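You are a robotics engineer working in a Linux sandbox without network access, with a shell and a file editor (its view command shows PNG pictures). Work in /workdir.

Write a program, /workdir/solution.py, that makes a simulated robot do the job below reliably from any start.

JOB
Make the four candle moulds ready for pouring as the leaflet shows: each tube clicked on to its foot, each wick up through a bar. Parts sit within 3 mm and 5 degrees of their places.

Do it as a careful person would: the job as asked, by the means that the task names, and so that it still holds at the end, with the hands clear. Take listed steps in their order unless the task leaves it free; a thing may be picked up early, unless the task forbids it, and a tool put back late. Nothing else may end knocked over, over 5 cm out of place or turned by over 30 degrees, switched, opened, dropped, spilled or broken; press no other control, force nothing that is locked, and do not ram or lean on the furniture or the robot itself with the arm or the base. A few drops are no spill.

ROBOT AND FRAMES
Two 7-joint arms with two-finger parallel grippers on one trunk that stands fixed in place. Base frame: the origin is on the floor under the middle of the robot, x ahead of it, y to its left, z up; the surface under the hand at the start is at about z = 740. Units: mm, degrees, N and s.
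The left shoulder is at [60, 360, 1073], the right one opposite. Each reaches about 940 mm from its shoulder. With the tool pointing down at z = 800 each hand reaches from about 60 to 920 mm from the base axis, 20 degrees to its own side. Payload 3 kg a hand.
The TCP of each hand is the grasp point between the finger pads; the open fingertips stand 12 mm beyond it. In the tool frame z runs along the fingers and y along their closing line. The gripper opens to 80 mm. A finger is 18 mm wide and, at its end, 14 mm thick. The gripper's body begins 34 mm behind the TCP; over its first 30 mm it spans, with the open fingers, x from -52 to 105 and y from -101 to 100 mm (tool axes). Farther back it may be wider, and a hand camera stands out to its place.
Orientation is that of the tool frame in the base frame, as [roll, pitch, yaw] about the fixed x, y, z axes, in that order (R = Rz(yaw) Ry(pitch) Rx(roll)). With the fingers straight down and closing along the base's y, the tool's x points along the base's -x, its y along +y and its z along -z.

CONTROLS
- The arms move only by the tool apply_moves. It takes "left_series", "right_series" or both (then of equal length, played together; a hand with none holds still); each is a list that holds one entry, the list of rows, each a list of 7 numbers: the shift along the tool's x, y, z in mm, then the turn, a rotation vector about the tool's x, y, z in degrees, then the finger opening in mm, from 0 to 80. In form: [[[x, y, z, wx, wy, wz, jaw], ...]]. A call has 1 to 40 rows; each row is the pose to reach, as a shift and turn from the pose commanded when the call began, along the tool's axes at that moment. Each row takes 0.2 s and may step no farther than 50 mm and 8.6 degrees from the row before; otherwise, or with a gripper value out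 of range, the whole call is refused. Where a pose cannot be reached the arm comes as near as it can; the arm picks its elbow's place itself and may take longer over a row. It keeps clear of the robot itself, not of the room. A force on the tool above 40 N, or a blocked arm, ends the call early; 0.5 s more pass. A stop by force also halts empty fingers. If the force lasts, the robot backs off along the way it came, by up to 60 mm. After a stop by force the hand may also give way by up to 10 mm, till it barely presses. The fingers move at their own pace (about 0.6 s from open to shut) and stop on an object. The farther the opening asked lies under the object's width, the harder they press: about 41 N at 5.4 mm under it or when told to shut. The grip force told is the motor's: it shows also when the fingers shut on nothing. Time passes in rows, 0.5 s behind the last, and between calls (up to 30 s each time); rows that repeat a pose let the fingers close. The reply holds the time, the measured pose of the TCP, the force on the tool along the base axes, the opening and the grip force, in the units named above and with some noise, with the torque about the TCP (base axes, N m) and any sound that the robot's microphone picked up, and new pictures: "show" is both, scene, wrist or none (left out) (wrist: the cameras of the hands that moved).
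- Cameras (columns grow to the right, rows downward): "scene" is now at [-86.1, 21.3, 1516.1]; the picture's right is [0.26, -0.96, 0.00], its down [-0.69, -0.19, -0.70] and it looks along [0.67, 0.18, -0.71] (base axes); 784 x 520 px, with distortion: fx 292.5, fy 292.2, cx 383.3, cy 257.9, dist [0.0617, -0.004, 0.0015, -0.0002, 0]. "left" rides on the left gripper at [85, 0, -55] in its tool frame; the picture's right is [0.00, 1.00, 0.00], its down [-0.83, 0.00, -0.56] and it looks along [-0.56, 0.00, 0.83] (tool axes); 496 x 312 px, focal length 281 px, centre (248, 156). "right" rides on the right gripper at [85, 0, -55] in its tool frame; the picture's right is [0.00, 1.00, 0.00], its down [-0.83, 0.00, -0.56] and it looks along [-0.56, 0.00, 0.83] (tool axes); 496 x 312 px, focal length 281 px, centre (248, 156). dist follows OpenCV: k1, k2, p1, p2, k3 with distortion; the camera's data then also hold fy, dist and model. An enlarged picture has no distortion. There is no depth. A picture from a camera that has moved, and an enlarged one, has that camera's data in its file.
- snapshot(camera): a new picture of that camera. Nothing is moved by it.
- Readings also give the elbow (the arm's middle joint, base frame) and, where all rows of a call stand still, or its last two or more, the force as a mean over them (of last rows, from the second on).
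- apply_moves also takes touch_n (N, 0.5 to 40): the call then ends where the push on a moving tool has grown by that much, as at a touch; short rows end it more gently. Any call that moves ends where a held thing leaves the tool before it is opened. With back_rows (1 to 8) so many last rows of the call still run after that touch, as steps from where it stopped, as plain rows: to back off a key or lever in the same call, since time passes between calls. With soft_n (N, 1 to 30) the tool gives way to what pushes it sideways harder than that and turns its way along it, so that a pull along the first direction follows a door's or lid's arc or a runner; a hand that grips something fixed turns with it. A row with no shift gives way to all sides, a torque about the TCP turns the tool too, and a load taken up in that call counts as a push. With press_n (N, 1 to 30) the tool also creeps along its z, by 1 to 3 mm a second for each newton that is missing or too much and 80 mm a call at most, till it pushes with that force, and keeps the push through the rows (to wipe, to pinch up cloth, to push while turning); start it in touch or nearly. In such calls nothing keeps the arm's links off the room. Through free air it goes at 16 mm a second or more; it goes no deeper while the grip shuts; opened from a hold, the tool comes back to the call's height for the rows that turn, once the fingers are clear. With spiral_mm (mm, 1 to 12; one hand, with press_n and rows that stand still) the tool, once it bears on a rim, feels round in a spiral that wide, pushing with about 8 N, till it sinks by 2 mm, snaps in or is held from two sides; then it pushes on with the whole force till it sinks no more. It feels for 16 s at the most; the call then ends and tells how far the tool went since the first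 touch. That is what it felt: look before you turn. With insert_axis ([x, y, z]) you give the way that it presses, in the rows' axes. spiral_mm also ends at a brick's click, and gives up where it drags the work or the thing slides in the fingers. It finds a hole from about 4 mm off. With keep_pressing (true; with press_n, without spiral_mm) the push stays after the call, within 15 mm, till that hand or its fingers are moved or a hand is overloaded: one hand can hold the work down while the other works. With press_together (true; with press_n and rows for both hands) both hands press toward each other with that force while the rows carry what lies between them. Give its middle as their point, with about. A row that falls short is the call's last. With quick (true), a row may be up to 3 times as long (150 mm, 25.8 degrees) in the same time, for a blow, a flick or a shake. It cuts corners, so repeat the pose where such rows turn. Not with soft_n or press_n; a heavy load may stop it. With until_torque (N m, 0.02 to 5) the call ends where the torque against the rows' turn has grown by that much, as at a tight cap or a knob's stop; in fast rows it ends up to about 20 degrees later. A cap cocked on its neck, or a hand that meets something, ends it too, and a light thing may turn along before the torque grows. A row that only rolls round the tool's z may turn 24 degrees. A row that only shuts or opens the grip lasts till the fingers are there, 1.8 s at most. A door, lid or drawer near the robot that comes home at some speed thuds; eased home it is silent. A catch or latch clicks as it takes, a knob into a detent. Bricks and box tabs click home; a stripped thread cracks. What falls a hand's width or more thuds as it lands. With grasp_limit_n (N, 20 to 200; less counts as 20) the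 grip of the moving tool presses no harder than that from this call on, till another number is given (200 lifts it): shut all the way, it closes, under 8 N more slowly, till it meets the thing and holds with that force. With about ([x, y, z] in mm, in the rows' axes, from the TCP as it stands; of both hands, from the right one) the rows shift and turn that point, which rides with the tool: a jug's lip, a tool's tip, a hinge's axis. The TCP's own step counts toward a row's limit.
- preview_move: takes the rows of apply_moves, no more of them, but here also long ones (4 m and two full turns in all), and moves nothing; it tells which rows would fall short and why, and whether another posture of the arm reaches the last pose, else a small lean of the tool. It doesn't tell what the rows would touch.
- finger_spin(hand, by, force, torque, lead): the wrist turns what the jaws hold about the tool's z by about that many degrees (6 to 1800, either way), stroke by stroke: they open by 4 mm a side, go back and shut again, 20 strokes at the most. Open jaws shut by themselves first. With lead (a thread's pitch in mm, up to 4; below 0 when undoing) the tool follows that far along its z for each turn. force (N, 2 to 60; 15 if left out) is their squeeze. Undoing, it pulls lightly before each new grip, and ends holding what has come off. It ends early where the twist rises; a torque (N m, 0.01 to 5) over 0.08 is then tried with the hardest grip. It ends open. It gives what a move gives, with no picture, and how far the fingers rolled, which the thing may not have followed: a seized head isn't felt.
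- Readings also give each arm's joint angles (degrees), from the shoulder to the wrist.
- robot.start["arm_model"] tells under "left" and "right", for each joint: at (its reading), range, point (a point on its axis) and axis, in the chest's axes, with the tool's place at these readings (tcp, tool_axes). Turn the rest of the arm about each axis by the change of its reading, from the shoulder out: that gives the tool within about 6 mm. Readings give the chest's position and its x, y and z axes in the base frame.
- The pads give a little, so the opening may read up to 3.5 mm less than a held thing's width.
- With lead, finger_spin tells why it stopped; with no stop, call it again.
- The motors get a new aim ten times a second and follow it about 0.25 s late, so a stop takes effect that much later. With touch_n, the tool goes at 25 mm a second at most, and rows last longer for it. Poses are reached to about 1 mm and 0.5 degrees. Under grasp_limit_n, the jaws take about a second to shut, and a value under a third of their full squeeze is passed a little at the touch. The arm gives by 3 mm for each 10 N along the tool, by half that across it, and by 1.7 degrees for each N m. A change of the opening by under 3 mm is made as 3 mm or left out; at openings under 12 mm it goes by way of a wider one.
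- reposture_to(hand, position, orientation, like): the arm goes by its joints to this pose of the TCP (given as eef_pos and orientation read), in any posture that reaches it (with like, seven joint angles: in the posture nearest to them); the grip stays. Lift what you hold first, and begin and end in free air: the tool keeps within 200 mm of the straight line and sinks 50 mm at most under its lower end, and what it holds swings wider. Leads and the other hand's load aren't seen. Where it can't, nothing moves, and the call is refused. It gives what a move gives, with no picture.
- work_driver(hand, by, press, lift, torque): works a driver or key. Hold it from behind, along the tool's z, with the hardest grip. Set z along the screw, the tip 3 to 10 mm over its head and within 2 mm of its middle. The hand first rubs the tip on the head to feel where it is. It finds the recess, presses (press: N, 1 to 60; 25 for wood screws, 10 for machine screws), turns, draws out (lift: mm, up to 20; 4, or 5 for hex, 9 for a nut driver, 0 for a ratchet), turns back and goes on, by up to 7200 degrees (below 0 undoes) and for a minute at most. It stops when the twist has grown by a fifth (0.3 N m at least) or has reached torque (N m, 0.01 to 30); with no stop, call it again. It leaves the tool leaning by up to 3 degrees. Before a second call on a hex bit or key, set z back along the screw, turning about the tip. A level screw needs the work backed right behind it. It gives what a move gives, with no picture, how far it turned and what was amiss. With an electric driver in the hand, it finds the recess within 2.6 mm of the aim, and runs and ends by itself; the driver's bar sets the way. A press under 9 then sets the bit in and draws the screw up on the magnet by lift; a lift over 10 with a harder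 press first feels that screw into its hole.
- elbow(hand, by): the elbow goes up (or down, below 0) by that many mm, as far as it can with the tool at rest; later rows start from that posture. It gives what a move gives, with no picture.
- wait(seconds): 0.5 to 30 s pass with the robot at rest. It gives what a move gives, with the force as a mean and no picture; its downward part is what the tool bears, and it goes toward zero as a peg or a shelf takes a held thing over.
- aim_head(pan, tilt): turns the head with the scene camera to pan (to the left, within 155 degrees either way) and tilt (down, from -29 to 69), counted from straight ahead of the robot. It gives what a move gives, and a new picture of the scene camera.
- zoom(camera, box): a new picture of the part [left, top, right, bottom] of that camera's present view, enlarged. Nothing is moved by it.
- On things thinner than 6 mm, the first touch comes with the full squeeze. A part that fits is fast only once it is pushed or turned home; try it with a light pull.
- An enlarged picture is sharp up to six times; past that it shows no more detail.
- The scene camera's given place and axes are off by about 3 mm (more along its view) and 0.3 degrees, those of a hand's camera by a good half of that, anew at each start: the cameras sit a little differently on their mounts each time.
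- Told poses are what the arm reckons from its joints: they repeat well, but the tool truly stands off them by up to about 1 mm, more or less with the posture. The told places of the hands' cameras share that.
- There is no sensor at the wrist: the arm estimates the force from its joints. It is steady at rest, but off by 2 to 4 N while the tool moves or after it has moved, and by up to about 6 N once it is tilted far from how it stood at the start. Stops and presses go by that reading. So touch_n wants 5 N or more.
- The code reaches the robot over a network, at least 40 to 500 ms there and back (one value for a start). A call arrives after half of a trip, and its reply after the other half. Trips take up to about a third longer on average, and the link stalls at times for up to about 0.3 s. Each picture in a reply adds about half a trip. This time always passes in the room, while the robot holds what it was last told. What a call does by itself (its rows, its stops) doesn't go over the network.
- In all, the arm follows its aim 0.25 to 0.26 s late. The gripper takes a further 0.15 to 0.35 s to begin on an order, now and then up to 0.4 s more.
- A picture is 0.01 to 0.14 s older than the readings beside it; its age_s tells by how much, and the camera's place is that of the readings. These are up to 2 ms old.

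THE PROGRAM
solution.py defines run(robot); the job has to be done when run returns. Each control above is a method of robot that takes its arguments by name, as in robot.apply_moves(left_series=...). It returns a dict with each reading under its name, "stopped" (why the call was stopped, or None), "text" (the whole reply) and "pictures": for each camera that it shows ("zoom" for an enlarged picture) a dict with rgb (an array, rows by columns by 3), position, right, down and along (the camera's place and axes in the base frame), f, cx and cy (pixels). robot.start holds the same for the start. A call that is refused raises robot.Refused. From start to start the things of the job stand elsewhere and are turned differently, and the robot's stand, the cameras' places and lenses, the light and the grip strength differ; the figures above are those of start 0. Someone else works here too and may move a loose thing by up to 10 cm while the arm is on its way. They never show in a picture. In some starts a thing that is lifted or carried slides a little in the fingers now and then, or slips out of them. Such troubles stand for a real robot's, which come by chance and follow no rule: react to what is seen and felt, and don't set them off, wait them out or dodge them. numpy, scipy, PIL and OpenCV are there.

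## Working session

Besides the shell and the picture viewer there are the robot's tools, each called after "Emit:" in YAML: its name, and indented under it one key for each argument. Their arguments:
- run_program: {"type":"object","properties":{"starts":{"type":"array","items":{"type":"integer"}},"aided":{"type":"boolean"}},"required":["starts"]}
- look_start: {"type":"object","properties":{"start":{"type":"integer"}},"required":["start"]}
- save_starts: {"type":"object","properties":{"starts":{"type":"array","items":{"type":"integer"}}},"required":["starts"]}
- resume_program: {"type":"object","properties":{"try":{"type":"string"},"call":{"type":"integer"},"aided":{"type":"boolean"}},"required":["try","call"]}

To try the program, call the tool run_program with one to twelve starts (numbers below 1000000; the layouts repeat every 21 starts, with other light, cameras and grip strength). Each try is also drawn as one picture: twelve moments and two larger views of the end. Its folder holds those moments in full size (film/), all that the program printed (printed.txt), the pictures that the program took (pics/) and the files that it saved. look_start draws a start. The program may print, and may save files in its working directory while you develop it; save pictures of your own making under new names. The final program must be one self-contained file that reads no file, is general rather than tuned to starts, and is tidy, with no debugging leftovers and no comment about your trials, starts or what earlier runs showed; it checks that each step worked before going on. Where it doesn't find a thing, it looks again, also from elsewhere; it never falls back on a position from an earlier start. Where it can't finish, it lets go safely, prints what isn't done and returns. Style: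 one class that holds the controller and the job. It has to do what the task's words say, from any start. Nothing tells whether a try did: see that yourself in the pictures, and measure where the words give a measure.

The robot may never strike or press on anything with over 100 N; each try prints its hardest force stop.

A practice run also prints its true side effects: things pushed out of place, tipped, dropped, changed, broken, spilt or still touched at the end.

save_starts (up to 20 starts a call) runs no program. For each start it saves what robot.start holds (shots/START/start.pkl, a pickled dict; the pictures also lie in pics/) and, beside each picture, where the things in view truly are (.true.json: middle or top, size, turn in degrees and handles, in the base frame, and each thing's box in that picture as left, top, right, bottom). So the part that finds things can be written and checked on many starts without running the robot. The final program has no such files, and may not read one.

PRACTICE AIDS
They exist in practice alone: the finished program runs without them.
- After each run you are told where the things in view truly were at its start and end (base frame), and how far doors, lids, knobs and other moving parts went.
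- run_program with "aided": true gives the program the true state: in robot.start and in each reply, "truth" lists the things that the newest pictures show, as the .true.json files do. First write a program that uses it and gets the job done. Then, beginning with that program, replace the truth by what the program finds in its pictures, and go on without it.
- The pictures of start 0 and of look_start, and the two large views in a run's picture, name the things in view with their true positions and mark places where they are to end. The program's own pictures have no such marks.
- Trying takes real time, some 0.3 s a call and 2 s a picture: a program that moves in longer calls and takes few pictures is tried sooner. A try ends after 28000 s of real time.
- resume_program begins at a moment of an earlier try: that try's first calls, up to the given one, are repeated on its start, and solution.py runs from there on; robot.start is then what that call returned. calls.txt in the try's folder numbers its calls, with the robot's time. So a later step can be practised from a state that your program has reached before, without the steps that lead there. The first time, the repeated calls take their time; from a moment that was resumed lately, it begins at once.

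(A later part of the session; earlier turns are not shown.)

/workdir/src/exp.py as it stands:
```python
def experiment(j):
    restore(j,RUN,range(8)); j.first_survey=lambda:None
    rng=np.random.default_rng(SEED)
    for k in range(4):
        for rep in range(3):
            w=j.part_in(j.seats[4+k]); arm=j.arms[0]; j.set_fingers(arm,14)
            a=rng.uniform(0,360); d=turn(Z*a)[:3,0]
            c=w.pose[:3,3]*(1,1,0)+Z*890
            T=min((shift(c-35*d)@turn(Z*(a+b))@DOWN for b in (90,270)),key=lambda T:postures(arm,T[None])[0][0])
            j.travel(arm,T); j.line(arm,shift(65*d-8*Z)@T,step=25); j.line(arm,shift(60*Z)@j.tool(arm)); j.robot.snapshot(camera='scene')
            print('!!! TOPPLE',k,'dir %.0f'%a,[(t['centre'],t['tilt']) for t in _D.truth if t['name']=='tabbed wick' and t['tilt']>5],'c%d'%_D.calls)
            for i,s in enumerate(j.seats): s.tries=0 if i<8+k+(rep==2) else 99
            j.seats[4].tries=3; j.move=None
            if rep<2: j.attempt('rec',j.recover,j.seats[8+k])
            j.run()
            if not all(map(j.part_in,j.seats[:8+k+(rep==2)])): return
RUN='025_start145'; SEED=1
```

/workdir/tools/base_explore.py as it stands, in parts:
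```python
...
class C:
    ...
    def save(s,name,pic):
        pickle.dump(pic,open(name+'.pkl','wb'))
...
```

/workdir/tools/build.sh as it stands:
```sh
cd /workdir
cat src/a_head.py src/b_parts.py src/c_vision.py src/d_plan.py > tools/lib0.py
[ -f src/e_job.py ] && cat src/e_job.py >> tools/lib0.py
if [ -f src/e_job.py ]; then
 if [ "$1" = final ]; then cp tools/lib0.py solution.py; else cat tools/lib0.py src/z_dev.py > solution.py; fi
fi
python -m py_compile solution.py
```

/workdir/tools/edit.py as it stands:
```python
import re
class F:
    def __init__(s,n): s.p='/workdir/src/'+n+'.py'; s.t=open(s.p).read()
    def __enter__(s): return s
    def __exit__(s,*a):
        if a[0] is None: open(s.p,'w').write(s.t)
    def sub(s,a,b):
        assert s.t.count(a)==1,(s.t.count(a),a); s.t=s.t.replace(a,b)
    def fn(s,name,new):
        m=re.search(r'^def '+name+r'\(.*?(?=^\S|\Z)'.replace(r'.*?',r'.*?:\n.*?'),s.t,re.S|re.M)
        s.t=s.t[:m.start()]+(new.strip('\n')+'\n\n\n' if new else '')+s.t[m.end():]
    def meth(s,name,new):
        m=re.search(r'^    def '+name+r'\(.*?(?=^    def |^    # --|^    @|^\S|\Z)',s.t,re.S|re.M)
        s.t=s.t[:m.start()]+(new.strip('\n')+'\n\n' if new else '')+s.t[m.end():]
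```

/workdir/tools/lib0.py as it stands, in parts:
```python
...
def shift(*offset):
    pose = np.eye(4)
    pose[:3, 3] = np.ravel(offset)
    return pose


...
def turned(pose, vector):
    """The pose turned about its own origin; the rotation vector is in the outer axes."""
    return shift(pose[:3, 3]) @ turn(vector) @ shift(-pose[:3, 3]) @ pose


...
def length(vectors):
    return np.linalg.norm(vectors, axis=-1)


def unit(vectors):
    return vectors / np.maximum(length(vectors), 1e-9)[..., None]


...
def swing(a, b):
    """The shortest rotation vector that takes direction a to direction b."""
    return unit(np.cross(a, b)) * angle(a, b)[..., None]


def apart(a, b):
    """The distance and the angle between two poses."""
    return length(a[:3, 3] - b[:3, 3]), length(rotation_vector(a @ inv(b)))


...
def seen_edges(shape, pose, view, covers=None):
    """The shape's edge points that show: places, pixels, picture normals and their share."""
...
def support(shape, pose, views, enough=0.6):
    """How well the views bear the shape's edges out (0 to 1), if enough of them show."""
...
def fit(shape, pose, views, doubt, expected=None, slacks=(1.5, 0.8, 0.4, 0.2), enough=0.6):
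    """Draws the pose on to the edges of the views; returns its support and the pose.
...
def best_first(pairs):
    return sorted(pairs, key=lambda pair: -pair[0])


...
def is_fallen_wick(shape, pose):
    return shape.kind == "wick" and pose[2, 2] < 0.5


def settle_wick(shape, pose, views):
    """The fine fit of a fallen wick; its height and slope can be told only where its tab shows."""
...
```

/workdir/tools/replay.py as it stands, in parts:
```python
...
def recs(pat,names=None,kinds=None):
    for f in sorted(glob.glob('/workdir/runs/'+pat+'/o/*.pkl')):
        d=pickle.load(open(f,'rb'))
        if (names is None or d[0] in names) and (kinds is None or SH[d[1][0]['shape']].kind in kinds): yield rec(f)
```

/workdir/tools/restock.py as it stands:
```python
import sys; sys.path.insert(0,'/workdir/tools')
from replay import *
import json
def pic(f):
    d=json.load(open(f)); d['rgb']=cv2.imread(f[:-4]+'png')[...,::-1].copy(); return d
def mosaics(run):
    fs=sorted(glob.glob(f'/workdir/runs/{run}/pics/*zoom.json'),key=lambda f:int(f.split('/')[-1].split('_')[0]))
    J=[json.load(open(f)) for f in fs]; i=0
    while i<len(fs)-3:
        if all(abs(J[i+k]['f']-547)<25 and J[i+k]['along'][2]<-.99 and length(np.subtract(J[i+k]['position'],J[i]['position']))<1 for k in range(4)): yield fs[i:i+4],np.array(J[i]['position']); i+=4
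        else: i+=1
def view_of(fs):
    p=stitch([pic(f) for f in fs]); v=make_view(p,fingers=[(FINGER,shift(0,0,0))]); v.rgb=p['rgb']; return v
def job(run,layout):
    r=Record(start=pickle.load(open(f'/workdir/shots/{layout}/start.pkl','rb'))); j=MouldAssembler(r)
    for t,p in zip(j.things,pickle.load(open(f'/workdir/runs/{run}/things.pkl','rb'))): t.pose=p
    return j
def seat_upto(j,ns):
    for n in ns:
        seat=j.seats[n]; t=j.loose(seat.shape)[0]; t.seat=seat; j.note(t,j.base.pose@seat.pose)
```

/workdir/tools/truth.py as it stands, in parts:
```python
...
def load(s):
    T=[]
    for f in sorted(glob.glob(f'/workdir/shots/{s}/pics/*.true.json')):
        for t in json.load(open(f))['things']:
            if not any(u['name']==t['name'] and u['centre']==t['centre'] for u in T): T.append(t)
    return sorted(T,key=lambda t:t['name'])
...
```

```bash
cd /workdir && cat > /tmp/e.py <<'EOF'
import sys; sys.path.insert(0,'tools')
from edit import F
with F('c_vision') as f:
    f.fn('settle_wick','''def settle_wick(shape, pose, views):
    """The fine fit of a fallen wick; its height and slope can be told only where its tab shows."""
    score, pose = fit(shape, pose, views, (2, 2, 0.02, 0.02, 0.02, 4))
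    if max(seen_edges(shape, pose, view, view.fingers)[3] for view in views) < 0.85:
        return score, pose
    sight = unit(pose[:3, 3] - views[0].camera[:3, 3])
    axis = unit(np.cross(sight, pose[:3, 2]))
    for step in (8, 4):
        fits = [fit(shape, shift(way * sight) @ turned(pose, tilt * axis), views, (6,) * 6,
                    enough=1) for way, tilt in product((-step, 0, step), repeat=2)]
        fits.append((support(shape, pose, views, 1), pose))
        pose = best_first((score - apart(found, pose)[0] / 150, found)
                          for score, found in fits)[0][1]
    return support(shape, pose, views), pose
''')
    f.sub('''        choices, doubt = (plain,), (6, 6, 0.02, 0.02, 0.02, 10)
''','''        sink = swing(up, unit(up * (1, 1, 0)) - 0.08 * Z)  # to how it lies on a level floor
        choices = plain, [turned(turned(pose, sink), Z * a) for a in range(-27, 28, 9)]
        doubt = 6, 6, 0.02, 0.02, 0.02, 10
''')
    f.sub('''    flat = turned(pose, swing(up, Z * np.sign(up[2]))) if abs(up[2]) > 0.6 else pose
''','''    fallen = is_fallen_wick(shape, pose)
    flat = pose if fallen or abs(up[2]) < 0.6 else turned(pose, swing(up, Z * np.sign(up[2])))
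''')
    f.sub('''    if is_fallen_wick(shape, pose):
        sink =''','''    if fallen:
        sink =''')
EOF
cp tools/lib0.py /tmp/lib_old.py; python /tmp/e.py; bash tools/build.sh; cat > /tmp/t.py <<'EOF'
import sys; sys.path.insert(0,'tools')
from restock import *
half=int(sys.argv[1]); rows=[]
for k,r in enumerate(recs('036*',['identify','settle'],['wick'])):
    if r.args[1][2,2]>.5 or k%2!=half: continue
    s,p=globals()[r.name](*r.args)
    t=min([t for t in r.truth if t['name']=='tabbed wick'] or [None],key=lambda t:t and length(t['centre']-p[:3,3]))
    if not t or t['tilt']<60: continue
    rows.append((r.name=='identify',r.res[0],length(r.res[1][:3,3]-t['centre']),s,length(p[:3,3]-t['centre']),length(r.args[1][:3,3]-t['centre']),int(r.id.split('#')[1])))
np.save('/tmp/h%d.npy'%half,rows)
EOF
python /tmp/t.py 0 & python /tmp/t.py 1; wait; python - <<'EOF'
import numpy as np
a=np.vstack([np.load('/tmp/h%d.npy'%i) for i in (0,1)])
for n,m in (('identify',a[:,0]==1),('settle',(a[:,0]==0)&(a[:,5]<5))):
    b=a[m]; print(n,len(b),'old good',((b[:,1]>.42)&(b[:,2]<5)).sum(),'new good',((b[:,3]>.42)&(b[:,4]<5)).sum(),'bad:',[(int(x[6]),round(x[3],2).item(),int(x[4])) for x in b if not(x[3]>.42 and x[4]<5)])
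EOF
```

```text
identify 42 old good 24 new good 34 bad: [(107, 0.7, 5), (117, 0.26, 51), (179, 0.58, 7), (42, 0.38, 13), (112, 0.22, 71), (233, 0.55, 14), (417, 0.26, 33), (454, 0.61, 5)]
settle 112 old good 96 new good 101 bad: [(463, 0.62, 5), (467, 0.63, 5), (471, 0.59, 5), (151, 0.42, 4), (269, 0.69, 9), (277, 0.75, 8), (281, 0.74, 8), (285, 0.72, 10), (445, 0.49, 8), (461, 0.59, 5), (465, 0.61, 5)]
```

```bash
cd /workdir && mv src/exp.py src/exp_topple.txt; bash tools/build.sh final && awk 'length>100{print NR": "length}' solution.py; wc -l solution.py; grep -c '^class ' solution.py; grep -nE 'print\(|open\(|pickle|truth|import |time\.' solution.py; sed -n '/^PARKED/,/^MAX_TRIES/p' solution.py; python - <<'EOF'
import ast,re
t=open('solution.py').read(); tree=ast.parse(t)
names=[n.name for n in ast.walk(tree) if isinstance(n,ast.FunctionDef)]+[x.id for n in tree.body if isinstance(n,ast.Assign) for x in ast.walk(n.targets[0]) if isinstance(x,ast.Name)]
print([n for n in names if len(re.findall(r'\b'+n+r'\b',t))<2])
for f in ast.walk(tree):
    if isinstance(f,ast.FunctionDef):
        st={x.id for x in ast.walk(f) if isinstance(x,ast.Name) and isinstance(x.ctx,ast.Store)}|{a.arg for a in f.args.args}
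        u=st-{x.id for x in ast.walk(f) if isinstance(x,ast.Name) and isinstance(x.ctx,ast.Load)}-{'_'}
        if u: print(f.name,u)
EOF
sed -n '/^def identify/,/^def in_hand/p' solution.py; sed -n '/def line_up/,/def put_in/p' solution.py
```

```text
1843 solution.py
1
7:from itertools import product
8:from types import SimpleNamespace as Record
10:import cv2
11:import numpy as np
12:from numpy.linalg import inv
13:from scipy.spatial import KDTree
14:from scipy.spatial.transform import Rotation
1818:        print("Not done: " + ", ".join(missing) if missing else "All four moulds are ready.")
1825:            print(f"{name}: {trouble}")
PARKED = {"left": shift(250, 780, 1050) @ turn(Z * 60) @ DOWN,
          "right": shift(380, -600, 1050) @ turn(Z * -40) @ DOWN}
SEEN = 0.42      # the least support for a thing to count as seen
SURE = 0.5       # the same for large things, and for parts that lie in an unusual way
GLIMPSED = 0.33  # the same for a lying wick, which its colour gives away
DEPTH = 440      # how far in front of the base parts are looked for
SPREAD = 670     # how far to the sides of the base parts are looked for
EASY = 4.5       # a move that costs less isn't worth splitting in two
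TOUCH = 7        # the force at which a part counts as set down
PUSHES = 26, 34  # forces tried in turn to click a tube home
MAX_TRIES = 8    # for each seat
['__init__']
def identify(shape, pose, view, floors):
    """Finds a loose thing in a close view, given its rough pose; support and pose."""
    up = pose[:3, 2]
    fallen = is_fallen_wick(shape, pose)
    flat = pose if fallen or abs(up[2]) < 0.6 else turned(pose, swing(up, Z * np.sign(up[2])))
    plain = [turned(flat, Z * a) for a in range(-27, 28, 9)]
    tilted = [pose] + [turned(flat, twist) for twist in ring(6, 11, 0)]
    if shape.kind == "bar":
        tilted += [flat @ turn(X * a) for a in (-40, -25, 25, 40, 90)]
    best, choices, doubt = (0.0, pose), (plain, tilted), (6, 6, 2, 10, 10, 10)
    if fallen:
        sink = swing(up, unit(up * (1, 1, 0)) - 0.08 * Z)  # to how it lies on a level floor
        choices = plain, [turned(turned(pose, sink), Z * a) for a in range(-27, 28, 9)]
        doubt = 6, 6, 0.02, 0.02, 0.02, 10
    for reach, stances in product((30, 6), choices):
        pixel = project(view, best[1][:3, 3])
        guesses = [shift(on_level(view, pixel, floor + stance[2, 3] - bottom(shape, stance))
                         - stance[:3, 3]) @ stance for stance in stances for floor in floors]
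        for (_, start), slacks in product(slide(shape, guesses, view, reach, 1.2)[:3],
                                          ((2.5, 1.5, 0.8, 0.4), (1, 0.7, 0.4))):
            score, found = fit(shape, start, [view], doubt, slacks=slacks)
            score -= 0.04 * max(min(abs(bottom(shape, found) - floors)) - 3, 0)
            if score > best[0] and looks_right(shape, found, view):
                best = score, found
    return settle(shape, best[1], [view], floors) if best[0] else best


def in_hand(shape, held, tool, view):
    def line_up(self, arm, seat, local):
        """Brings the held part, by sight, exactly over the pose `local` of the base's frame."""
        def tool_at(height):
            return shift(height * Z) @ self.base.pose @ local @ inv(arm.held)

        self.travel(arm, tool_at(seat.entry + 20))
        outline, seen, wick = carry(self.base.pose @ local, seat.shape.corners), False, []
        outline = outline[outline[:, 2] < outline[:, 2].min() + 12]
        for look in range(4):
            before = tool_at(0)
            view = self.sight(arm, outline)
            seen |= self.follow_base(view)
            if look and not seen:
                raise RuntimeError("its seat is not where it was")
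            if seat.shape.kind == "tube":
                wick.append(self.wick_support(seat, view))
                if look and max((score for score, share in wick if share > 0.1), default=1) < SEEN:
                    raise RuntimeError("its wick does not stand in the foot")
            if gaps_along(arm, [tool_at(3)], self.room(arm.load))[0] <= 0:
                raise RuntimeError("it has slid too far in the fingers")
            for _ in range(4):
                if max(apart(self.tool(arm), tool_at(seat.lead + 7))) > 0.3:
                    self.go(arm, tool_at(seat.lead + 7), step=15)
            if look and max(apart(before, tool_at(0))) < 2:
                return

    def wick_support(self, seat, view):
        """How well the view bears out the wick under a seat, and what share of it would show."""
        wick = self.part_in(seat.below[1])
        score = track(wick.shape, wick.pose, self.focus(view, wick), 3, (2, 2, 2, 0.5, 0.5, 0.5))[0]
        return score, seen_edges(wick.shape, wick.pose, view)[3]

    def put_in(self, arm, seat, goal):
```

```bash
cd /workdir && bash tools/build.sh final && wc -l solution.py && python -c "import ast;ast.parse(open('solution.py').read());print('ok')" && md5sum solution.py && ls
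```

```text
1843 solution.py
ok
5b1f6c46a464474953195cc576ad3567  solution.py
__pycache__
final_v1.py
pics
runs
shots
solution.py
src
start0
tools
```

Emit:
run_program:
  starts: [211,212,214,215,216,218,219,220,221,223,228,229]

```text
start 211: the program ran to its end; ended at 1078 s after 553 calls; force stops 0; side effects: none; picture: runs/037_start211/film.png
truly, at the start (base frame, mm): mould base middle [715.0, 180.0, 752.0], turned -90.0 degrees; slim mould foot middle [712.0, 538.0, 761.0], turned -55.0 degrees; tabbed wick middle [617.0, 567.0, 806.0], turned -78.0 degrees; wick bar middle [621.0, 109.0, 745.0], turned 120.0 degrees; square mould foot middle [826.0, 640.0, 761.0], turned 148.0 degrees; tabbed wick middle [629.0, 512.0, 806.0], turned -78.0 degrees; wick bar middle [713.0, -275.0, 751.0], turned -142.0 degrees; hexagon mould foot middle [801.0, 432.0, 761.0], turned -152.0 degrees; tabbed wick middle [640.0, 457.0, 806.0], turned -78.0 degrees; wick bar middle [540.0, 126.0, 745.0], turned -59.0 degrees; wide mould foot middle [537.0, 596.0, 759.0], turned 89.0 degrees; tabbed wick middle [652.0, 402.0, 806.0], turned -78.0 degrees; wick bar middle [526.0, -168.0, 745.0], turned -24.0 degrees; slim mould tube middle [870.0, -307.0, 758.0], turned -173.0 degrees; square mould tube middle [803.0, -75.0, 789.0], turned -78.0 degrees; hexagon mould tube middle [698.0, -81.0, 784.0], turned 107.0 degrees
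truly, at the end (base frame, mm): mould base middle [715.0, 180.0, 752.0], turned -90.0 degrees; slim mould foot middle [721.0, 304.0, 769.0], turned -91.0 degrees; tabbed wick middle [720.0, 304.0, 833.0], turned -101.0 degrees; wick bar middle [721.0, 58.0, 841.0], turned -90.0 degrees; square mould foot middle [720.0, 223.0, 769.0], turned 0.0 degrees; tabbed wick middle [720.0, 223.0, 833.0], turned -98.0 degrees; wick bar middle [721.0, 303.0, 875.0], turned 90.0 degrees; hexagon mould foot middle [720.0, 142.0, 769.0], turned 90.0 degrees; tabbed wick middle [720.0, 142.0, 833.0], turned -110.0 degrees; wick bar middle [720.0, 141.0, 851.0], turned -90.0 degrees; wide mould foot middle [721.0, 57.0, 769.0], turned 48.0 degrees; tabbed wick middle [721.0, 58.0, 833.0], turned -113.0 degrees; wick bar middle [721.0, 223.0, 861.0], turned -89.0 degrees; slim mould tube middle [721.0, 304.0, 822.0], turned -113.0 degrees; square mould tube middle [720.0, 223.0, 815.0], turned 180.0 degrees; hexagon mould tube middle [720.0, 142.0, 810.0], turned -150.0 degrees
All four moulds are ready.

start 212: the program ran to its end; ended at 912 s after 625 calls; force stops 0; side effects: none; picture: runs/037_start212/film.png
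truly, at the start (base frame, mm): mould base middle [721.0, 183.0, 752.0], turned -89.0 degrees; slim mould foot middle [750.0, 552.0, 761.0], turned -28.0 degrees; tabbed wick middle [631.0, 585.0, 806.0], turned -80.0 degrees; wick bar middle [808.0, -135.0, 753.0], turned 94.0 degrees; square mould foot middle [800.0, 638.0, 761.0], turned -66.0 degrees; tabbed wick middle [640.0, 530.0, 806.0], turned -80.0 degrees; wick bar middle [584.0, 48.0, 745.0], turned -148.0 degrees; hexagon mould foot middle [747.0, 464.0, 761.0], turned -58.0 degrees; tabbed wick middle [650.0, 474.0, 806.0], turned -80.0 degrees; wick bar middle [567.0, 228.0, 745.0], turned -35.0 degrees; wide mould foot middle [733.0, 793.0, 753.0], turned 146.0 degrees; tabbed wick middle [659.0, 419.0, 806.0], turned -80.0 degrees; wick bar middle [724.0, -322.0, 745.0], turned 18.0 degrees; slim mould tube middle [893.0, -338.0, 788.0], turned 64.0 degrees; square mould tube middle [803.0, -75.0, 789.0], turned -78.0 degrees; hexagon mould tube middle [715.0, -94.0, 784.0], turned -78.0 degrees
truly, at the end (base frame, mm): mould base middle [721.0, 183.0, 752.0], turned -89.0 degrees; slim mould foot middle [724.0, 306.0, 769.0], turned -82.0 degrees; tabbed wick middle [724.0, 306.0, 833.0], turned -105.0 degrees; wick bar middle [669.0, 9.0, 749.0], turned 153.0 degrees; square mould foot middle [725.0, 226.0, 769.0], turned -179.0 degrees; tabbed wick middle [725.0, 227.0, 833.0], turned -110.0 degrees; wick bar middle [727.0, 60.0, 841.0], turned 91.0 degrees; hexagon mould foot middle [726.0, 144.0, 769.0], turned 151.0 degrees; tabbed wick middle [726.0, 144.0, 833.0], turned -101.0 degrees; wick bar middle [726.0, 144.0, 851.0], turned -89.0 degrees; wide mould foot middle [727.0, 60.0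, 769.0], turned 94.0 degrees; tabbed wick middle [727.0, 60.0, 833.0], turned -116.0 degrees; wick bar middle [725.0, 307.0, 875.0], turned -89.0 degrees; slim mould tube middle [724.0, 306.0, 822.0], turned -127.0 degrees; square mould tube middle [725.0, 226.0, 815.0], turned -179.0 degrees; hexagon mould tube middle [726.0, 144.0, 810.0], turned -149.0 degrees
bar of the square mould: it slipped out of the fingers
bar of the square mould: it is not where it was seen
bar of the square mould: it is not where it was seen
bar of the square mould: it is not where it was seen
bar of the square mould: it is not where it was seen
bar of the square mould: it is not where it was seen
bar of the square mould: it is not where it was seen
bar of the square mould: it is not where it was seen
bar of the slim mould: it is not where it was seen
Not done: bar of the square mould

start 214: the program ran to its end; ended at 806 s after 475 calls; force stops 0; side effects: none; picture: runs/037_start214/film.png
truly, at the start (base frame, mm): mould base middle [715.0, 180.0, 752.0], turned -90.0 degrees; slim mould foot middle [742.0, 556.0, 761.0], turned 4.0 degrees; tabbed wick middle [617.0, 566.0, 806.0], turned -78.0 degrees; wick bar middle [581.0, -136.0, 753.0], turned 96.0 degrees; square mould foot middle [531.0, 327.0, 753.0], turned 102.0 degrees; tabbed wick middle [629.0, 512.0, 806.0], turned -78.0 degrees; wick bar middle [630.0, 41.0, 745.0], turned -97.0 degrees; hexagon mould foot middle [777.0, 480.0, 761.0], turned -151.0 degrees; tabbed wick middle [640.0, 457.0, 806.0], turned -78.0 degrees; wick bar middle [567.0, 168.0, 745.0], turned -31.0 degrees; wide mould foot middle [860.0, 483.0, 761.0], turned -63.0 degrees; tabbed wick middle [652.0, 402.0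, 806.0], turned -78.0 degrees; wick bar middle [489.0, -170.0, 745.0], turned 92.0 degrees; slim mould tube middle [557.0, 22.0, 758.0], turned -168.0 degrees; square mould tube middle [803.0, -75.0, 789.0], turned -78.0 degrees; hexagon mould tube middle [721.0, -94.0, 784.0], turned -2.0 degrees
truly, at the end (base frame, mm): mould base middle [715.0, 180.0, 752.0], turned -90.0 degrees; slim mould foot middle [720.0, 303.0, 769.0], turned -42.0 degrees; wick bar middle [720.0, 223.0, 861.0], turned 90.0 degrees; square mould foot middle [720.0, 223.0, 769.0], turned 0.0 degrees; tabbed wick middle [720.0, 223.0, 833.0], turned -103.0 degrees; wick bar middle [721.0, 57.0, 841.0], turned -90.0 degrees; hexagon mould foot middle [720.0, 141.0, 769.0], turned 150.0 degrees; tabbed wick middle [720.0, 141.0, 833.0], turned -99.0 degrees; wick bar middle [720.0, 141.0, 851.0], turned -90.0 degrees; wide mould foot middle [721.0, 57.0, 769.0], turned -95.0 degrees; tabbed wick middle [721.0, 57.0, 833.0], turned -114.0 degrees; wick bar middle [720.0, 303.0, 875.0], turned 90.0 degrees; slim mould tube middle [720.0, 303.0, 822.0], turned 176.0 degrees; square mould tube middle [720.0, 223.0, 815.0], turned 180.0 degrees; hexagon mould tube middle [720.0, 141.0, 810.0], turned 30.0 degrees; wide mould tube middle [721.0, 57.0, 805.0], turned 128.0 degrees
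All four moulds are ready.

start 215: the program ran to its end; ended at 1106 s after 669 calls; force stops 0; side effects: none; picture: runs/037_start215/film.png
truly, at the start (base frame, mm): mould base middle [765.0, 130.0, 752.0], turned -90.0 degrees; slim mould foot middle [774.0, 507.0, 761.0], turned -80.0 degrees; tabbed wick middle [677.0, 530.0, 806.0], turned -80.0 degrees; wick bar middle [863.0, 158.0, 745.0], turned -113.0 degrees; square mould foot middle [654.0, 212.0, 753.0], turned -120.0 degrees; tabbed wick middle [686.0, 474.0, 806.0], turned -80.0 degrees; wick bar middle [652.0, -296.0, 753.0], turned 173.0 degrees; hexagon mould foot middle [787.0, 352.0, 761.0], turned -79.0 degrees; tabbed wick middle [696.0, 419.0, 806.0], turned -80.0 degrees; wick bar middle [733.0, -64.0, 751.0], turned 19.0 degrees; wide mould foot middle [832.0, 575.0, 761.0], turned 59.0 degrees; tabbed wick middle [705.0, 364.0, 806.0], turned -80.0 degrees; wick bar middle [755.0, -342.0, 750.0], turned 60.0 degrees; slim mould tube middle [549.0, -2.0, 788.0], turned -133.0 degrees; square mould tube middle [854.0, -125.0, 789.0], turned -78.0 degrees; hexagon mould tube middle [753.0, -129.0, 784.0], turned 92.0 degrees
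truly, at the end (base frame, mm): mould base middle [765.0, 130.0, 752.0], turned -90.0 degrees; slim mould foot middle [770.0, 253.0, 769.0], turned -79.0 degrees; tabbed wick middle [770.0, 253.0, 833.0], turned -118.0 degrees; wick bar middle [771.0, 91.0, 851.0], turned 90.0 degrees; square mould foot middle [770.0, 173.0, 769.0], turned -180.0 degrees; tabbed wick middle [769.0, 173.0, 833.0], turned -110.0 degrees; wick bar middle [769.0, 173.0, 861.0], turned 90.0 degrees; hexagon mould foot middle [770.0, 92.0, 769.0], turned 150.0 degrees; tabbed wick middle [770.0, 92.0, 833.0], turned -93.0 degrees; wick bar middle [770.0, 8.0, 841.0], turned 90.0 degrees; wide mould foot middle [771.0, 7.0, 769.0], turned 14.0 degrees; tabbed wick middle [771.0, 7.0, 833.0], turned -116.0 degrees; wick bar middle [769.0, 254.0, 875.0], turned -90.0 degrees; slim mould tube middle [770.0, 253.0, 822.0], turned -110.0 degrees; square mould tube middle [770.0, 173.0, 815.0], turned 90.0 degrees; hexagon mould tube middle [770.0, 92.0, 810.0], turned 30.0 degrees
tube of the square mould: it slipped out of the fingers
All four moulds are ready.

start 216: the program ran to its end; ended at 853 s after 535 calls; force stops 0; side effects: none; picture: runs/037_start216/film.png
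truly, at the start (base frame, mm): mould base middle [715.0, 280.0, 752.0], turned -90.0 degrees; slim mould foot middle [672.0, 646.0, 761.0], turned -38.0 degrees; tabbed wick middle [617.0, 667.0, 806.0], turned -78.0 degrees; wick bar middle [823.0, -21.0, 753.0], turned 48.0 degrees; square mould foot middle [520.0, 699.0, 753.0], turned 50.0 degrees; tabbed wick middle [629.0, 612.0, 806.0], turned -78.0 degrees; wick bar middle [857.0, -136.0, 753.0], turned 61.0 degrees; hexagon mould foot middle [710.0, 578.0, 761.0], turned -83.0 degrees; tabbed wick middle [640.0, 557.0, 806.0], turned -78.0 degrees; wick bar middle [518.0, -110.0, 745.0], turned -33.0 degrees; wide mould foot middle [501.0, 489.0, 753.0], turned -121.0 degrees; tabbed wick middle [652.0, 502.0, 806.0], turned -78.0 degrees; wick bar middle [821.0, -271.0, 745.0], turned 37.0 degrees; slim mould tube middle [568.0, 44.0, 796.0], turned 81.0 degrees; square mould tube middle [773.0, 39.0, 789.0], turned -96.0 degrees; hexagon mould tube middle [715.0, 6.0, 784.0], turned -78.0 degrees
truly, at the end (base frame, mm): mould base middle [715.0, 280.0, 752.0], turned -90.0 degrees; slim mould foot middle [720.0, 403.0, 769.0], turned 98.0 degrees; wick bar middle [720.0, 158.0, 841.0], turned 90.0 degrees; square mould foot middle [720.0, 323.0, 769.0], turned 0.0 degrees; wick bar middle [720.0, 242.0, 851.0], turned -90.0 degrees; hexagon mould foot middle [720.0, 242.0, 769.0], turned -30.0 degrees; tabbed wick middle [720.0, 242.0, 833.0], turned -117.0 degrees; wick bar middle [720.0, 323.0, 861.0], turned -90.0 degrees; wide mould foot middle [721.0, 158.0, 769.0], turned -153.0 degrees; tabbed wick middle [720.0, 157.0, 833.0], turned -111.0 degrees; wick bar middle [721.0, 403.0, 875.0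], turned 90.0 degrees; slim mould tube middle [720.0, 403.0, 822.0], turned 116.0 degrees; square mould tube middle [720.0, 323.0, 815.0], turned -90.0 degrees; hexagon mould tube middle [720.0, 242.0, 810.0], turned -90.0 degrees; wide mould tube middle [721.0, 158.0, 805.0], turned 167.0 degrees
All four moulds are ready.

start 218: the program ran to its end; ended at 973 s after 579 calls; force stops 0; side effects: none; picture: runs/037_start218/film.png
truly, at the start (base frame, mm): mould base middle [715.0, 180.0, 752.0], turned -90.0 degrees; slim mould foot middle [730.0, 573.0, 761.0], turned 77.0 degrees; tabbed wick middle [626.0, 581.0, 806.0], turned -80.0 degrees; wick bar middle [588.0, -279.0, 751.0], turned 146.0 degrees; square mould foot middle [592.0, 294.0, 753.0], turned -51.0 degrees; tabbed wick middle [635.0, 526.0, 806.0], turned -80.0 degrees; wick bar middle [558.0, 79.0, 745.0], turned -17.0 degrees; hexagon mould foot middle [766.0, 462.0, 761.0], turned 26.0 degrees; tabbed wick middle [644.0, 471.0, 806.0], turned -80.0 degrees; wick bar middle [607.0, -212.0, 753.0], turned 99.0 degrees; wide mould foot middle [772.0, 664.0, 758.0], turned -74.0 degrees; tabbed wick middle [654.0, 416.0, 806.0], turned -80.0 degrees; wick bar middle [460.0, -170.0, 745.0], turned -159.0 degrees; slim mould tube middle [709.0, -340.0, 758.0], turned -166.0 degrees; square mould tube middle [803.0, -75.0, 789.0], turned -78.0 degrees; hexagon mould tube middle [699.0, -108.0, 784.0], turned 25.0 degrees
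truly, at the end (base frame, mm): mould base middle [715.0, 180.0, 752.0], turned -90.0 degrees; slim mould foot middle [721.0, 303.0, 769.0], turned -3.0 degrees; tabbed wick middle [721.0, 302.0, 833.0], turned -106.0 degrees; wick bar middle [721.0, 302.0, 875.0], turned 90.0 degrees; square mould foot middle [720.0, 223.0, 769.0], turned -90.0 degrees; wick bar middle [720.0, 56.0, 841.0], turned -90.0 degrees; hexagon mould foot middle [720.0, 141.0, 769.0], turned -90.0 degrees; tabbed wick middle [720.0, 141.0, 833.0], turned -113.0 degrees; wick bar middle [720.0, 141.0, 851.0], turned -90.0 degrees; wide mould foot middle [720.0, 56.0, 769.0], turned -87.0 degrees; tabbed wick middle [719.0, 57.0, 833.0], turned -118.0 degrees; wick bar middle [720.0, 222.0, 861.0], turned 90.0 degrees; slim mould tube middle [721.0, 303.0, 822.0], turned -161.0 degrees; square mould tube middle [720.0, 223.0, 815.0], turned 0.0 degrees; hexagon mould tube middle [720.0, 141.0, 810.0], turned 90.0 degrees; wide mould tube middle [720.0, 56.0, 805.0], turned -123.0 degrees
All four moulds are ready.

start 219: the program ran to its end; ended at 814 s after 511 calls; force stops 0; side effects: none; picture: runs/037_start219/film.png
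truly, at the start (base frame, mm): mould base middle [715.0, 130.0, 752.0], turned -90.0 degrees; slim mould foot middle [688.0, 446.0, 761.0], turned -162.0 degrees; tabbed wick middle [617.0, 517.0, 806.0], turned -78.0 degrees; wick bar middle [584.0, 72.0, 745.0], turned 127.0 degrees; square mould foot middle [610.0, 312.0, 761.0], turned -33.0 degrees; tabbed wick middle [629.0, 462.0, 806.0], turned -78.0 degrees; wick bar middle [494.0, 8.0, 745.0], turned 100.0 degrees; hexagon mould foot middle [775.0, 348.0, 761.0], turned 3.0 degrees; tabbed wick middle [640.0, 407.0, 806.0], turned -78.0 degrees; wick bar middle [678.0, -261.0, 753.0], turned 108.0 degrees; wide mould foot middle [504.0, 550.0, 753.0], turned -7.0 degrees; tabbed wick middle [652.0, 352.0, 806.0], turned -78.0 degrees; wick bar middle [461.0, -219.0, 745.0], turned 124.0 degrees; slim mould tube middle [839.0, -222.0, 796.0], turned 120.0 degrees; square mould tube middle [804.0, -125.0, 789.0], turned -78.0 degrees; hexagon mould tube middle [715.0, -144.0, 784.0], turned -78.0 degrees
truly, at the end (base frame, mm): mould base middle [715.0, 130.0, 752.0], turned -90.0 degrees; slim mould foot middle [720.0, 254.0, 769.0], turned 157.0 degrees; wick bar middle [720.0, 7.0, 841.0], turned -90.0 degrees; square mould foot middle [720.0, 174.0, 769.0], turned 180.0 degrees; tabbed wick middle [720.0, 174.0, 833.0], turned -100.0 degrees; wick bar middle [721.0, 91.0, 851.0], turned 90.0 degrees; hexagon mould foot middle [720.0, 91.0, 769.0], turned -30.0 degrees; tabbed wick middle [721.0, 91.0, 833.0], turned -94.0 degrees; wick bar middle [720.0, 174.0, 861.0], turned 90.0 degrees; wide mould foot middle [720.0, 8.0, 769.0], turned -57.0 degrees; tabbed wick middle [720.0, 8.0, 833.0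], turned -109.0 degrees; wick bar middle [720.0, 254.0, 875.0], turned 90.0 degrees; slim mould tube middle [720.0, 254.0, 822.0], turned 163.0 degrees; square mould tube middle [720.0, 174.0, 815.0], turned -90.0 degrees; hexagon mould tube middle [720.0, 91.0, 810.0], turned -150.0 degrees; wide mould tube middle [720.0, 8.0, 805.0], turned -86.0 degrees
All four moulds are ready.

start 220: the program ran to its end; ended at 950 s after 532 calls; force stops 0; side effects: none; picture: runs/037_start220/film.png
truly, at the start (base frame, mm): mould base middle [715.0, 80.0, 752.0], turned -90.0 degrees; slim mould foot middle [720.0, 452.0, 761.0], turned -80.0 degrees; tabbed wick middle [623.0, 474.0, 806.0], turned -80.0 degrees; wick bar middle [552.0, -25.0, 745.0], turned 31.0 degrees; square mould foot middle [871.0, 368.0, 761.0], turned -62.0 degrees; tabbed wick middle [633.0, 418.0, 806.0], turned -80.0 degrees; wick bar middle [490.0, -277.0, 745.0], turned -6.0 degrees; hexagon mould foot middle [799.0, 315.0, 761.0], turned -26.0 degrees; tabbed wick middle [643.0, 363.0, 806.0], turned -80.0 degrees; wick bar middle [855.0, -409.0, 745.0], turned 102.0 degrees; wide mould foot middle [810.0, 558.0, 760.0], turned 107.0 degrees; tabbed wick middle [653.0, 308.0, 806.0], turned -80.0 degrees; wick bar middle [592.0, -387.0, 750.0], turned -75.0 degrees; slim mould tube middle [660.0, -314.0, 796.0], turned 175.0 degrees; square mould tube middle [771.0, -118.0, 789.0], turned -56.0 degrees; hexagon mould tube middle [716.0, -194.0, 784.0], turned -78.0 degrees
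truly, at the end (base frame, mm): mould base middle [715.0, 80.0, 752.0], turned -90.0 degrees; slim mould foot middle [720.0, 204.0, 769.0], turned -69.0 degrees; wick bar middle [719.0, -42.0, 841.0], turned -90.0 degrees; square mould foot middle [720.0, 123.0, 769.0], turned -90.0 degrees; tabbed wick middle [720.0, 123.0, 833.0], turned -94.0 degrees; wick bar middle [719.0, 41.0, 851.0], turned 90.0 degrees; hexagon mould foot middle [720.0, 41.0, 769.0], turned -90.0 degrees; tabbed wick middle [720.0, 41.0, 833.0], turned -111.0 degrees; wick bar middle [720.0, 204.0, 875.0], turned -90.0 degrees; wide mould foot middle [720.0, -42.0, 769.0], turned 20.0 degrees; tabbed wick middle [720.0, -42.0, 833.0], turned -109.0 degrees; wick bar middle [720.0, 123.0, 861.0], turned -90.0 degrees; slim mould tube middle [720.0, 204.0, 822.0], turned 145.0 degrees; square mould tube middle [720.0, 123.0, 815.0], turned 0.0 degrees; hexagon mould tube middle [720.0, 41.0, 810.0], turned -150.0 degrees; wide mould tube middle [720.0, -42.0, 805.0], turned 152.0 degrees
All four moulds are ready.

start 221: the program ran to its end; ended at 1013 s after 546 calls; force stops 0; side effects: none; picture: runs/037_start221/film.png
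truly, at the start (base frame, mm): mould base middle [715.0, 80.0, 752.0], turned -90.0 degrees; slim mould foot middle [715.0, 448.0, 761.0], turned -78.0 degrees; tabbed wick middle [617.0, 467.0, 806.0], turned -78.0 degrees; wick bar middle [851.0, -313.0, 753.0], turned 79.0 degrees; square mould foot middle [812.0, 609.0, 753.0], turned -59.0 degrees; tabbed wick middle [629.0, 412.0, 806.0], turned -78.0 degrees; wick bar middle [578.0, -239.0, 753.0], turned -127.0 degrees; hexagon mould foot middle [718.0, 367.0, 761.0], turned 79.0 degrees; tabbed wick middle [640.0, 357.0, 806.0], turned -78.0 degrees; wick bar middle [534.0, 27.0, 745.0], turned -67.0 degrees; wide mould foot middle [838.0, 389.0, 761.0], turned 51.0 degrees; tabbed wick middle [652.0, 302.0, 806.0], turned -78.0 degrees; wick bar middle [551.0, -122.0, 745.0], turned 28.0 degrees; slim mould tube middle [523.0, -345.0, 758.0], turned -73.0 degrees; square mould tube middle [804.0, -175.0, 789.0], turned -78.0 degrees; hexagon mould tube middle [707.0, -138.0, 784.0], turned 140.0 degrees
truly, at the end (base frame, mm): mould base middle [715.0, 80.0, 752.0], turned -90.0 degrees; slim mould foot middle [720.0, 204.0, 769.0], turned -70.0 degrees; tabbed wick middle [720.0, 204.0, 833.0], turned -106.0 degrees; wick bar middle [720.0, 203.0, 875.0], turned 90.0 degrees; square mould foot middle [720.0, 124.0, 769.0], turned -180.0 degrees; tabbed wick middle [720.0, 124.0, 833.0], turned -99.0 degrees; wick bar middle [720.0, 125.0, 861.0], turned 90.0 degrees; hexagon mould foot middle [720.0, 41.0, 769.0], turned 149.0 degrees; tabbed wick middle [720.0, 41.0, 833.0], turned -107.0 degrees; wick bar middle [720.0, 41.0, 851.0], turned -90.0 degrees; wide mould foot middle [720.0, -43.0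, 769.0], turned 12.0 degrees; tabbed wick middle [719.0, -43.0, 833.0], turned -106.0 degrees; wick bar middle [719.0, -43.0, 841.0], turned -90.0 degrees; slim mould tube middle [720.0, 204.0, 822.0], turned -58.0 degrees; square mould tube middle [720.0, 124.0, 815.0], turned -90.0 degrees; hexagon mould tube middle [720.0, 41.0, 810.0], turned 89.0 degrees
foot of the square mould: it slipped out of the fingers
All four moulds are ready.

start 223: the program ran to its end; ended at 1009 s after 575 calls; force stops 0; side effects: none; picture: runs/037_start223/film.png
truly, at the start (base frame, mm): mould base middle [715.0, 130.0, 752.0], turned -90.0 degrees; slim mould foot middle [715.0, 498.0, 761.0], turned -78.0 degrees; tabbed wick middle [617.0, 517.0, 806.0], turned -78.0 degrees; wick bar middle [746.0, -60.0, 753.0], turned -1.0 degrees; square mould foot middle [603.0, 239.0, 753.0], turned 180.0 degrees; tabbed wick middle [629.0, 462.0, 806.0], turned -78.0 degrees; wick bar middle [764.0, -322.0, 751.0], turned 139.0 degrees; hexagon mould foot middle [758.0, 349.0, 761.0], turned -173.0 degrees; tabbed wick middle [640.0, 407.0, 806.0], turned -78.0 degrees; wick bar middle [569.0, 114.0, 745.0], turned 153.0 degrees; wide mould foot middle [724.0, 576.0, 761.0], turned -106.0 degrees; tabbed wick middle [652.0, 352.0, 806.0], turned -78.0 degrees; wick bar middle [696.0, -410.0, 745.0], turned -167.0 degrees; slim mould tube middle [615.0, 1.0, 788.0], turned 44.0 degrees; square mould tube middle [798.0, -129.0, 789.0], turned -80.0 degrees; hexagon mould tube middle [709.0, -144.0, 784.0], turned -80.0 degrees
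truly, at the end (base frame, mm): mould base middle [715.0, 130.0, 752.0], turned -90.0 degrees; slim mould foot middle [719.0, 253.0, 769.0], turned -72.0 degrees; wick bar middle [720.0, 7.0, 841.0], turned 90.0 degrees; square mould foot middle [720.0, 174.0, 769.0], turned 90.0 degrees; tabbed wick middle [720.0, 174.0, 833.0], turned -99.0 degrees; wick bar middle [720.0, 174.0, 861.0], turned -90.0 degrees; hexagon mould foot middle [720.0, 92.0, 769.0], turned 150.0 degrees; tabbed wick middle [720.0, 92.0, 833.0], turned -99.0 degrees; wick bar middle [720.0, 92.0, 851.0], turned 90.0 degrees; wide mould foot middle [720.0, 7.0, 769.0], turned -161.0 degrees; tabbed wick middle [720.0, 7.0, 833.0], turned -106.0 degrees; wick bar middle [720.0, 254.0, 875.0], turned 90.0 degrees; slim mould tube middle [719.0, 253.0, 822.0], turned 58.0 degrees; square mould tube middle [720.0, 174.0, 815.0], turned 180.0 degrees; hexagon mould tube middle [720.0, 92.0, 810.0], turned -150.0 degrees; wide mould tube middle [720.0, 7.0, 805.0], turned -98.0 degrees
tube of the slim mould: it slipped out of the fingers
All four moulds are ready.

start 228: the program ran to its end; ended at 805 s after 479 calls; force stops 0; side effects: none; picture: runs/037_start228/film.png
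truly, at the start (base frame, mm): mould base middle [664.0, 162.0, 752.0], turned 169.0 degrees; slim mould foot middle [715.0, 547.0, 761.0], turned -78.0 degrees; tabbed wick middle [617.0, 566.0, 806.0], turned -78.0 degrees; wick bar middle [617.0, -158.0, 753.0], turned 174.0 degrees; square mould foot middle [665.0, 614.0, 761.0], turned 74.0 degrees; tabbed wick middle [629.0, 512.0, 806.0], turned -78.0 degrees; wick bar middle [871.0, -206.0, 753.0], turned -118.0 degrees; hexagon mould foot middle [802.0, 506.0, 761.0], turned 20.0 degrees; tabbed wick middle [640.0, 457.0, 806.0], turned -78.0 degrees; wick bar middle [512.0, -198.0, 745.0], turned 115.0 degrees; wide mould foot middle [817.0, 646.0, 761.0], turned 7.0 degrees; tabbed wick middle [652.0, 402.0, 806.0], turned -78.0 degrees; wick bar middle [557.0, -17.0, 749.0], turned 70.0 degrees; slim mould tube middle [863.0, -362.0, 788.0], turned 86.0 degrees; square mould tube middle [782.0, -49.0, 789.0], turned -119.0 degrees; hexagon mould tube middle [718.0, -100.0, 784.0], turned -79.0 degrees
truly, at the end (base frame, mm): mould base middle [664.0, 162.0, 752.0], turned 169.0 degrees; wick bar middle [625.0, 165.0, 851.0], turned -11.0 degrees; square mould foot middle [705.0, 148.0, 769.0], turned 169.0 degrees; tabbed wick middle [705.0, 148.0, 833.0], turned -103.0 degrees; wick bar middle [706.0, 149.0, 861.0], turned 168.0 degrees; hexagon mould foot middle [625.0, 164.0, 769.0], turned -11.0 degrees; tabbed wick middle [625.0, 164.0, 833.0], turned -110.0 degrees; wick bar middle [784.0, 134.0, 875.0], turned -11.0 degrees; wide mould foot middle [543.0, 181.0, 769.0], turned 104.0 degrees; tabbed wick middle [542.0, 181.0, 833.0], turned -110.0 degrees; wick bar middle [542.0, 181.0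, 841.0], turned 169.0 degrees; slim mould tube middle [784.0, 134.0, 822.0], turned 121.0 degrees; square mould tube middle [705.0, 148.0, 815.0], turned -101.0 degrees; hexagon mould tube middle [625.0, 164.0, 810.0], turned -11.0 degrees; wide mould tube middle [543.0, 181.0, 805.0], turned -97.0 degrees
All four moulds are ready.

start 229: the program ran to its end; ended at 997 s after 612 calls; force stops 0; side effects: none; picture: runs/037_start229/film.png
truly, at the start (base frame, mm): mould base middle [715.0, 180.0, 752.0], turned -90.0 degrees; slim mould foot middle [688.0, 553.0, 761.0], turned -175.0 degrees; tabbed wick middle [617.0, 567.0, 806.0], turned -78.0 degrees; wick bar middle [852.0, -240.0, 753.0], turned -37.0 degrees; square mould foot middle [545.0, 661.0, 753.0], turned 29.0 degrees; tabbed wick middle [629.0, 512.0, 806.0], turned -78.0 degrees; wick bar middle [880.0, -181.0, 751.0], turned -50.0 degrees; hexagon mould foot middle [718.0, 486.0, 761.0], turned 106.0 degrees; tabbed wick middle [640.0, 457.0, 806.0], turned -78.0 degrees; wick bar middle [559.0, 85.0, 745.0], turned 107.0 degrees; wide mould foot middle [798.0, 621.0, 761.0], turned -163.0 degrees; tabbed wick middle [652.0, 402.0, 806.0], turned -78.0 degrees; wick bar middle [608.0, 145.0, 745.0], turned 92.0 degrees; slim mould tube middle [660.0, -315.0, 788.0], turned 136.0 degrees; square mould tube middle [779.0, -72.0, 789.0], turned -29.0 degrees; hexagon mould tube middle [715.0, -94.0, 784.0], turned -78.0 degrees
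truly, at the end (base frame, mm): mould base middle [715.0, 180.0, 752.0], turned -90.0 degrees; slim mould foot middle [720.0, 303.0, 769.0], turned 146.0 degrees; tabbed wick middle [719.0, 304.0, 833.0], turned -96.0 degrees; wick bar middle [720.0, 304.0, 875.0], turned -90.0 degrees; square mould foot middle [720.0, 224.0, 769.0], turned 0.0 degrees; tabbed wick middle [720.0, 223.0, 833.0], turned -116.0 degrees; wick bar middle [720.0, 224.0, 861.0], turned -90.0 degrees; hexagon mould foot middle [720.0, 141.0, 769.0], turned 150.0 degrees; tabbed wick middle [720.0, 141.0, 833.0], turned -103.0 degrees; wick bar middle [720.0, 140.0, 851.0], turned 90.0 degrees; wide mould foot middle [720.0, 57.0, 769.0], turned 148.0 degrees; tabbed wick middle [720.0, 57.0, 833.0], turned -113.0 degrees; wick bar middle [719.0, 57.0, 841.0], turned 90.0 degrees; slim mould tube middle [720.0, 303.0, 822.0], turned -146.0 degrees; square mould tube middle [720.0, 224.0, 815.0], turned 0.0 degrees; hexagon mould tube middle [720.0, 141.0, 810.0], turned -150.0 degrees
foot of the slim mould: it slipped out of the fingers
bar of the slim mould: it slipped out of the fingers
All four moulds are ready.
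```

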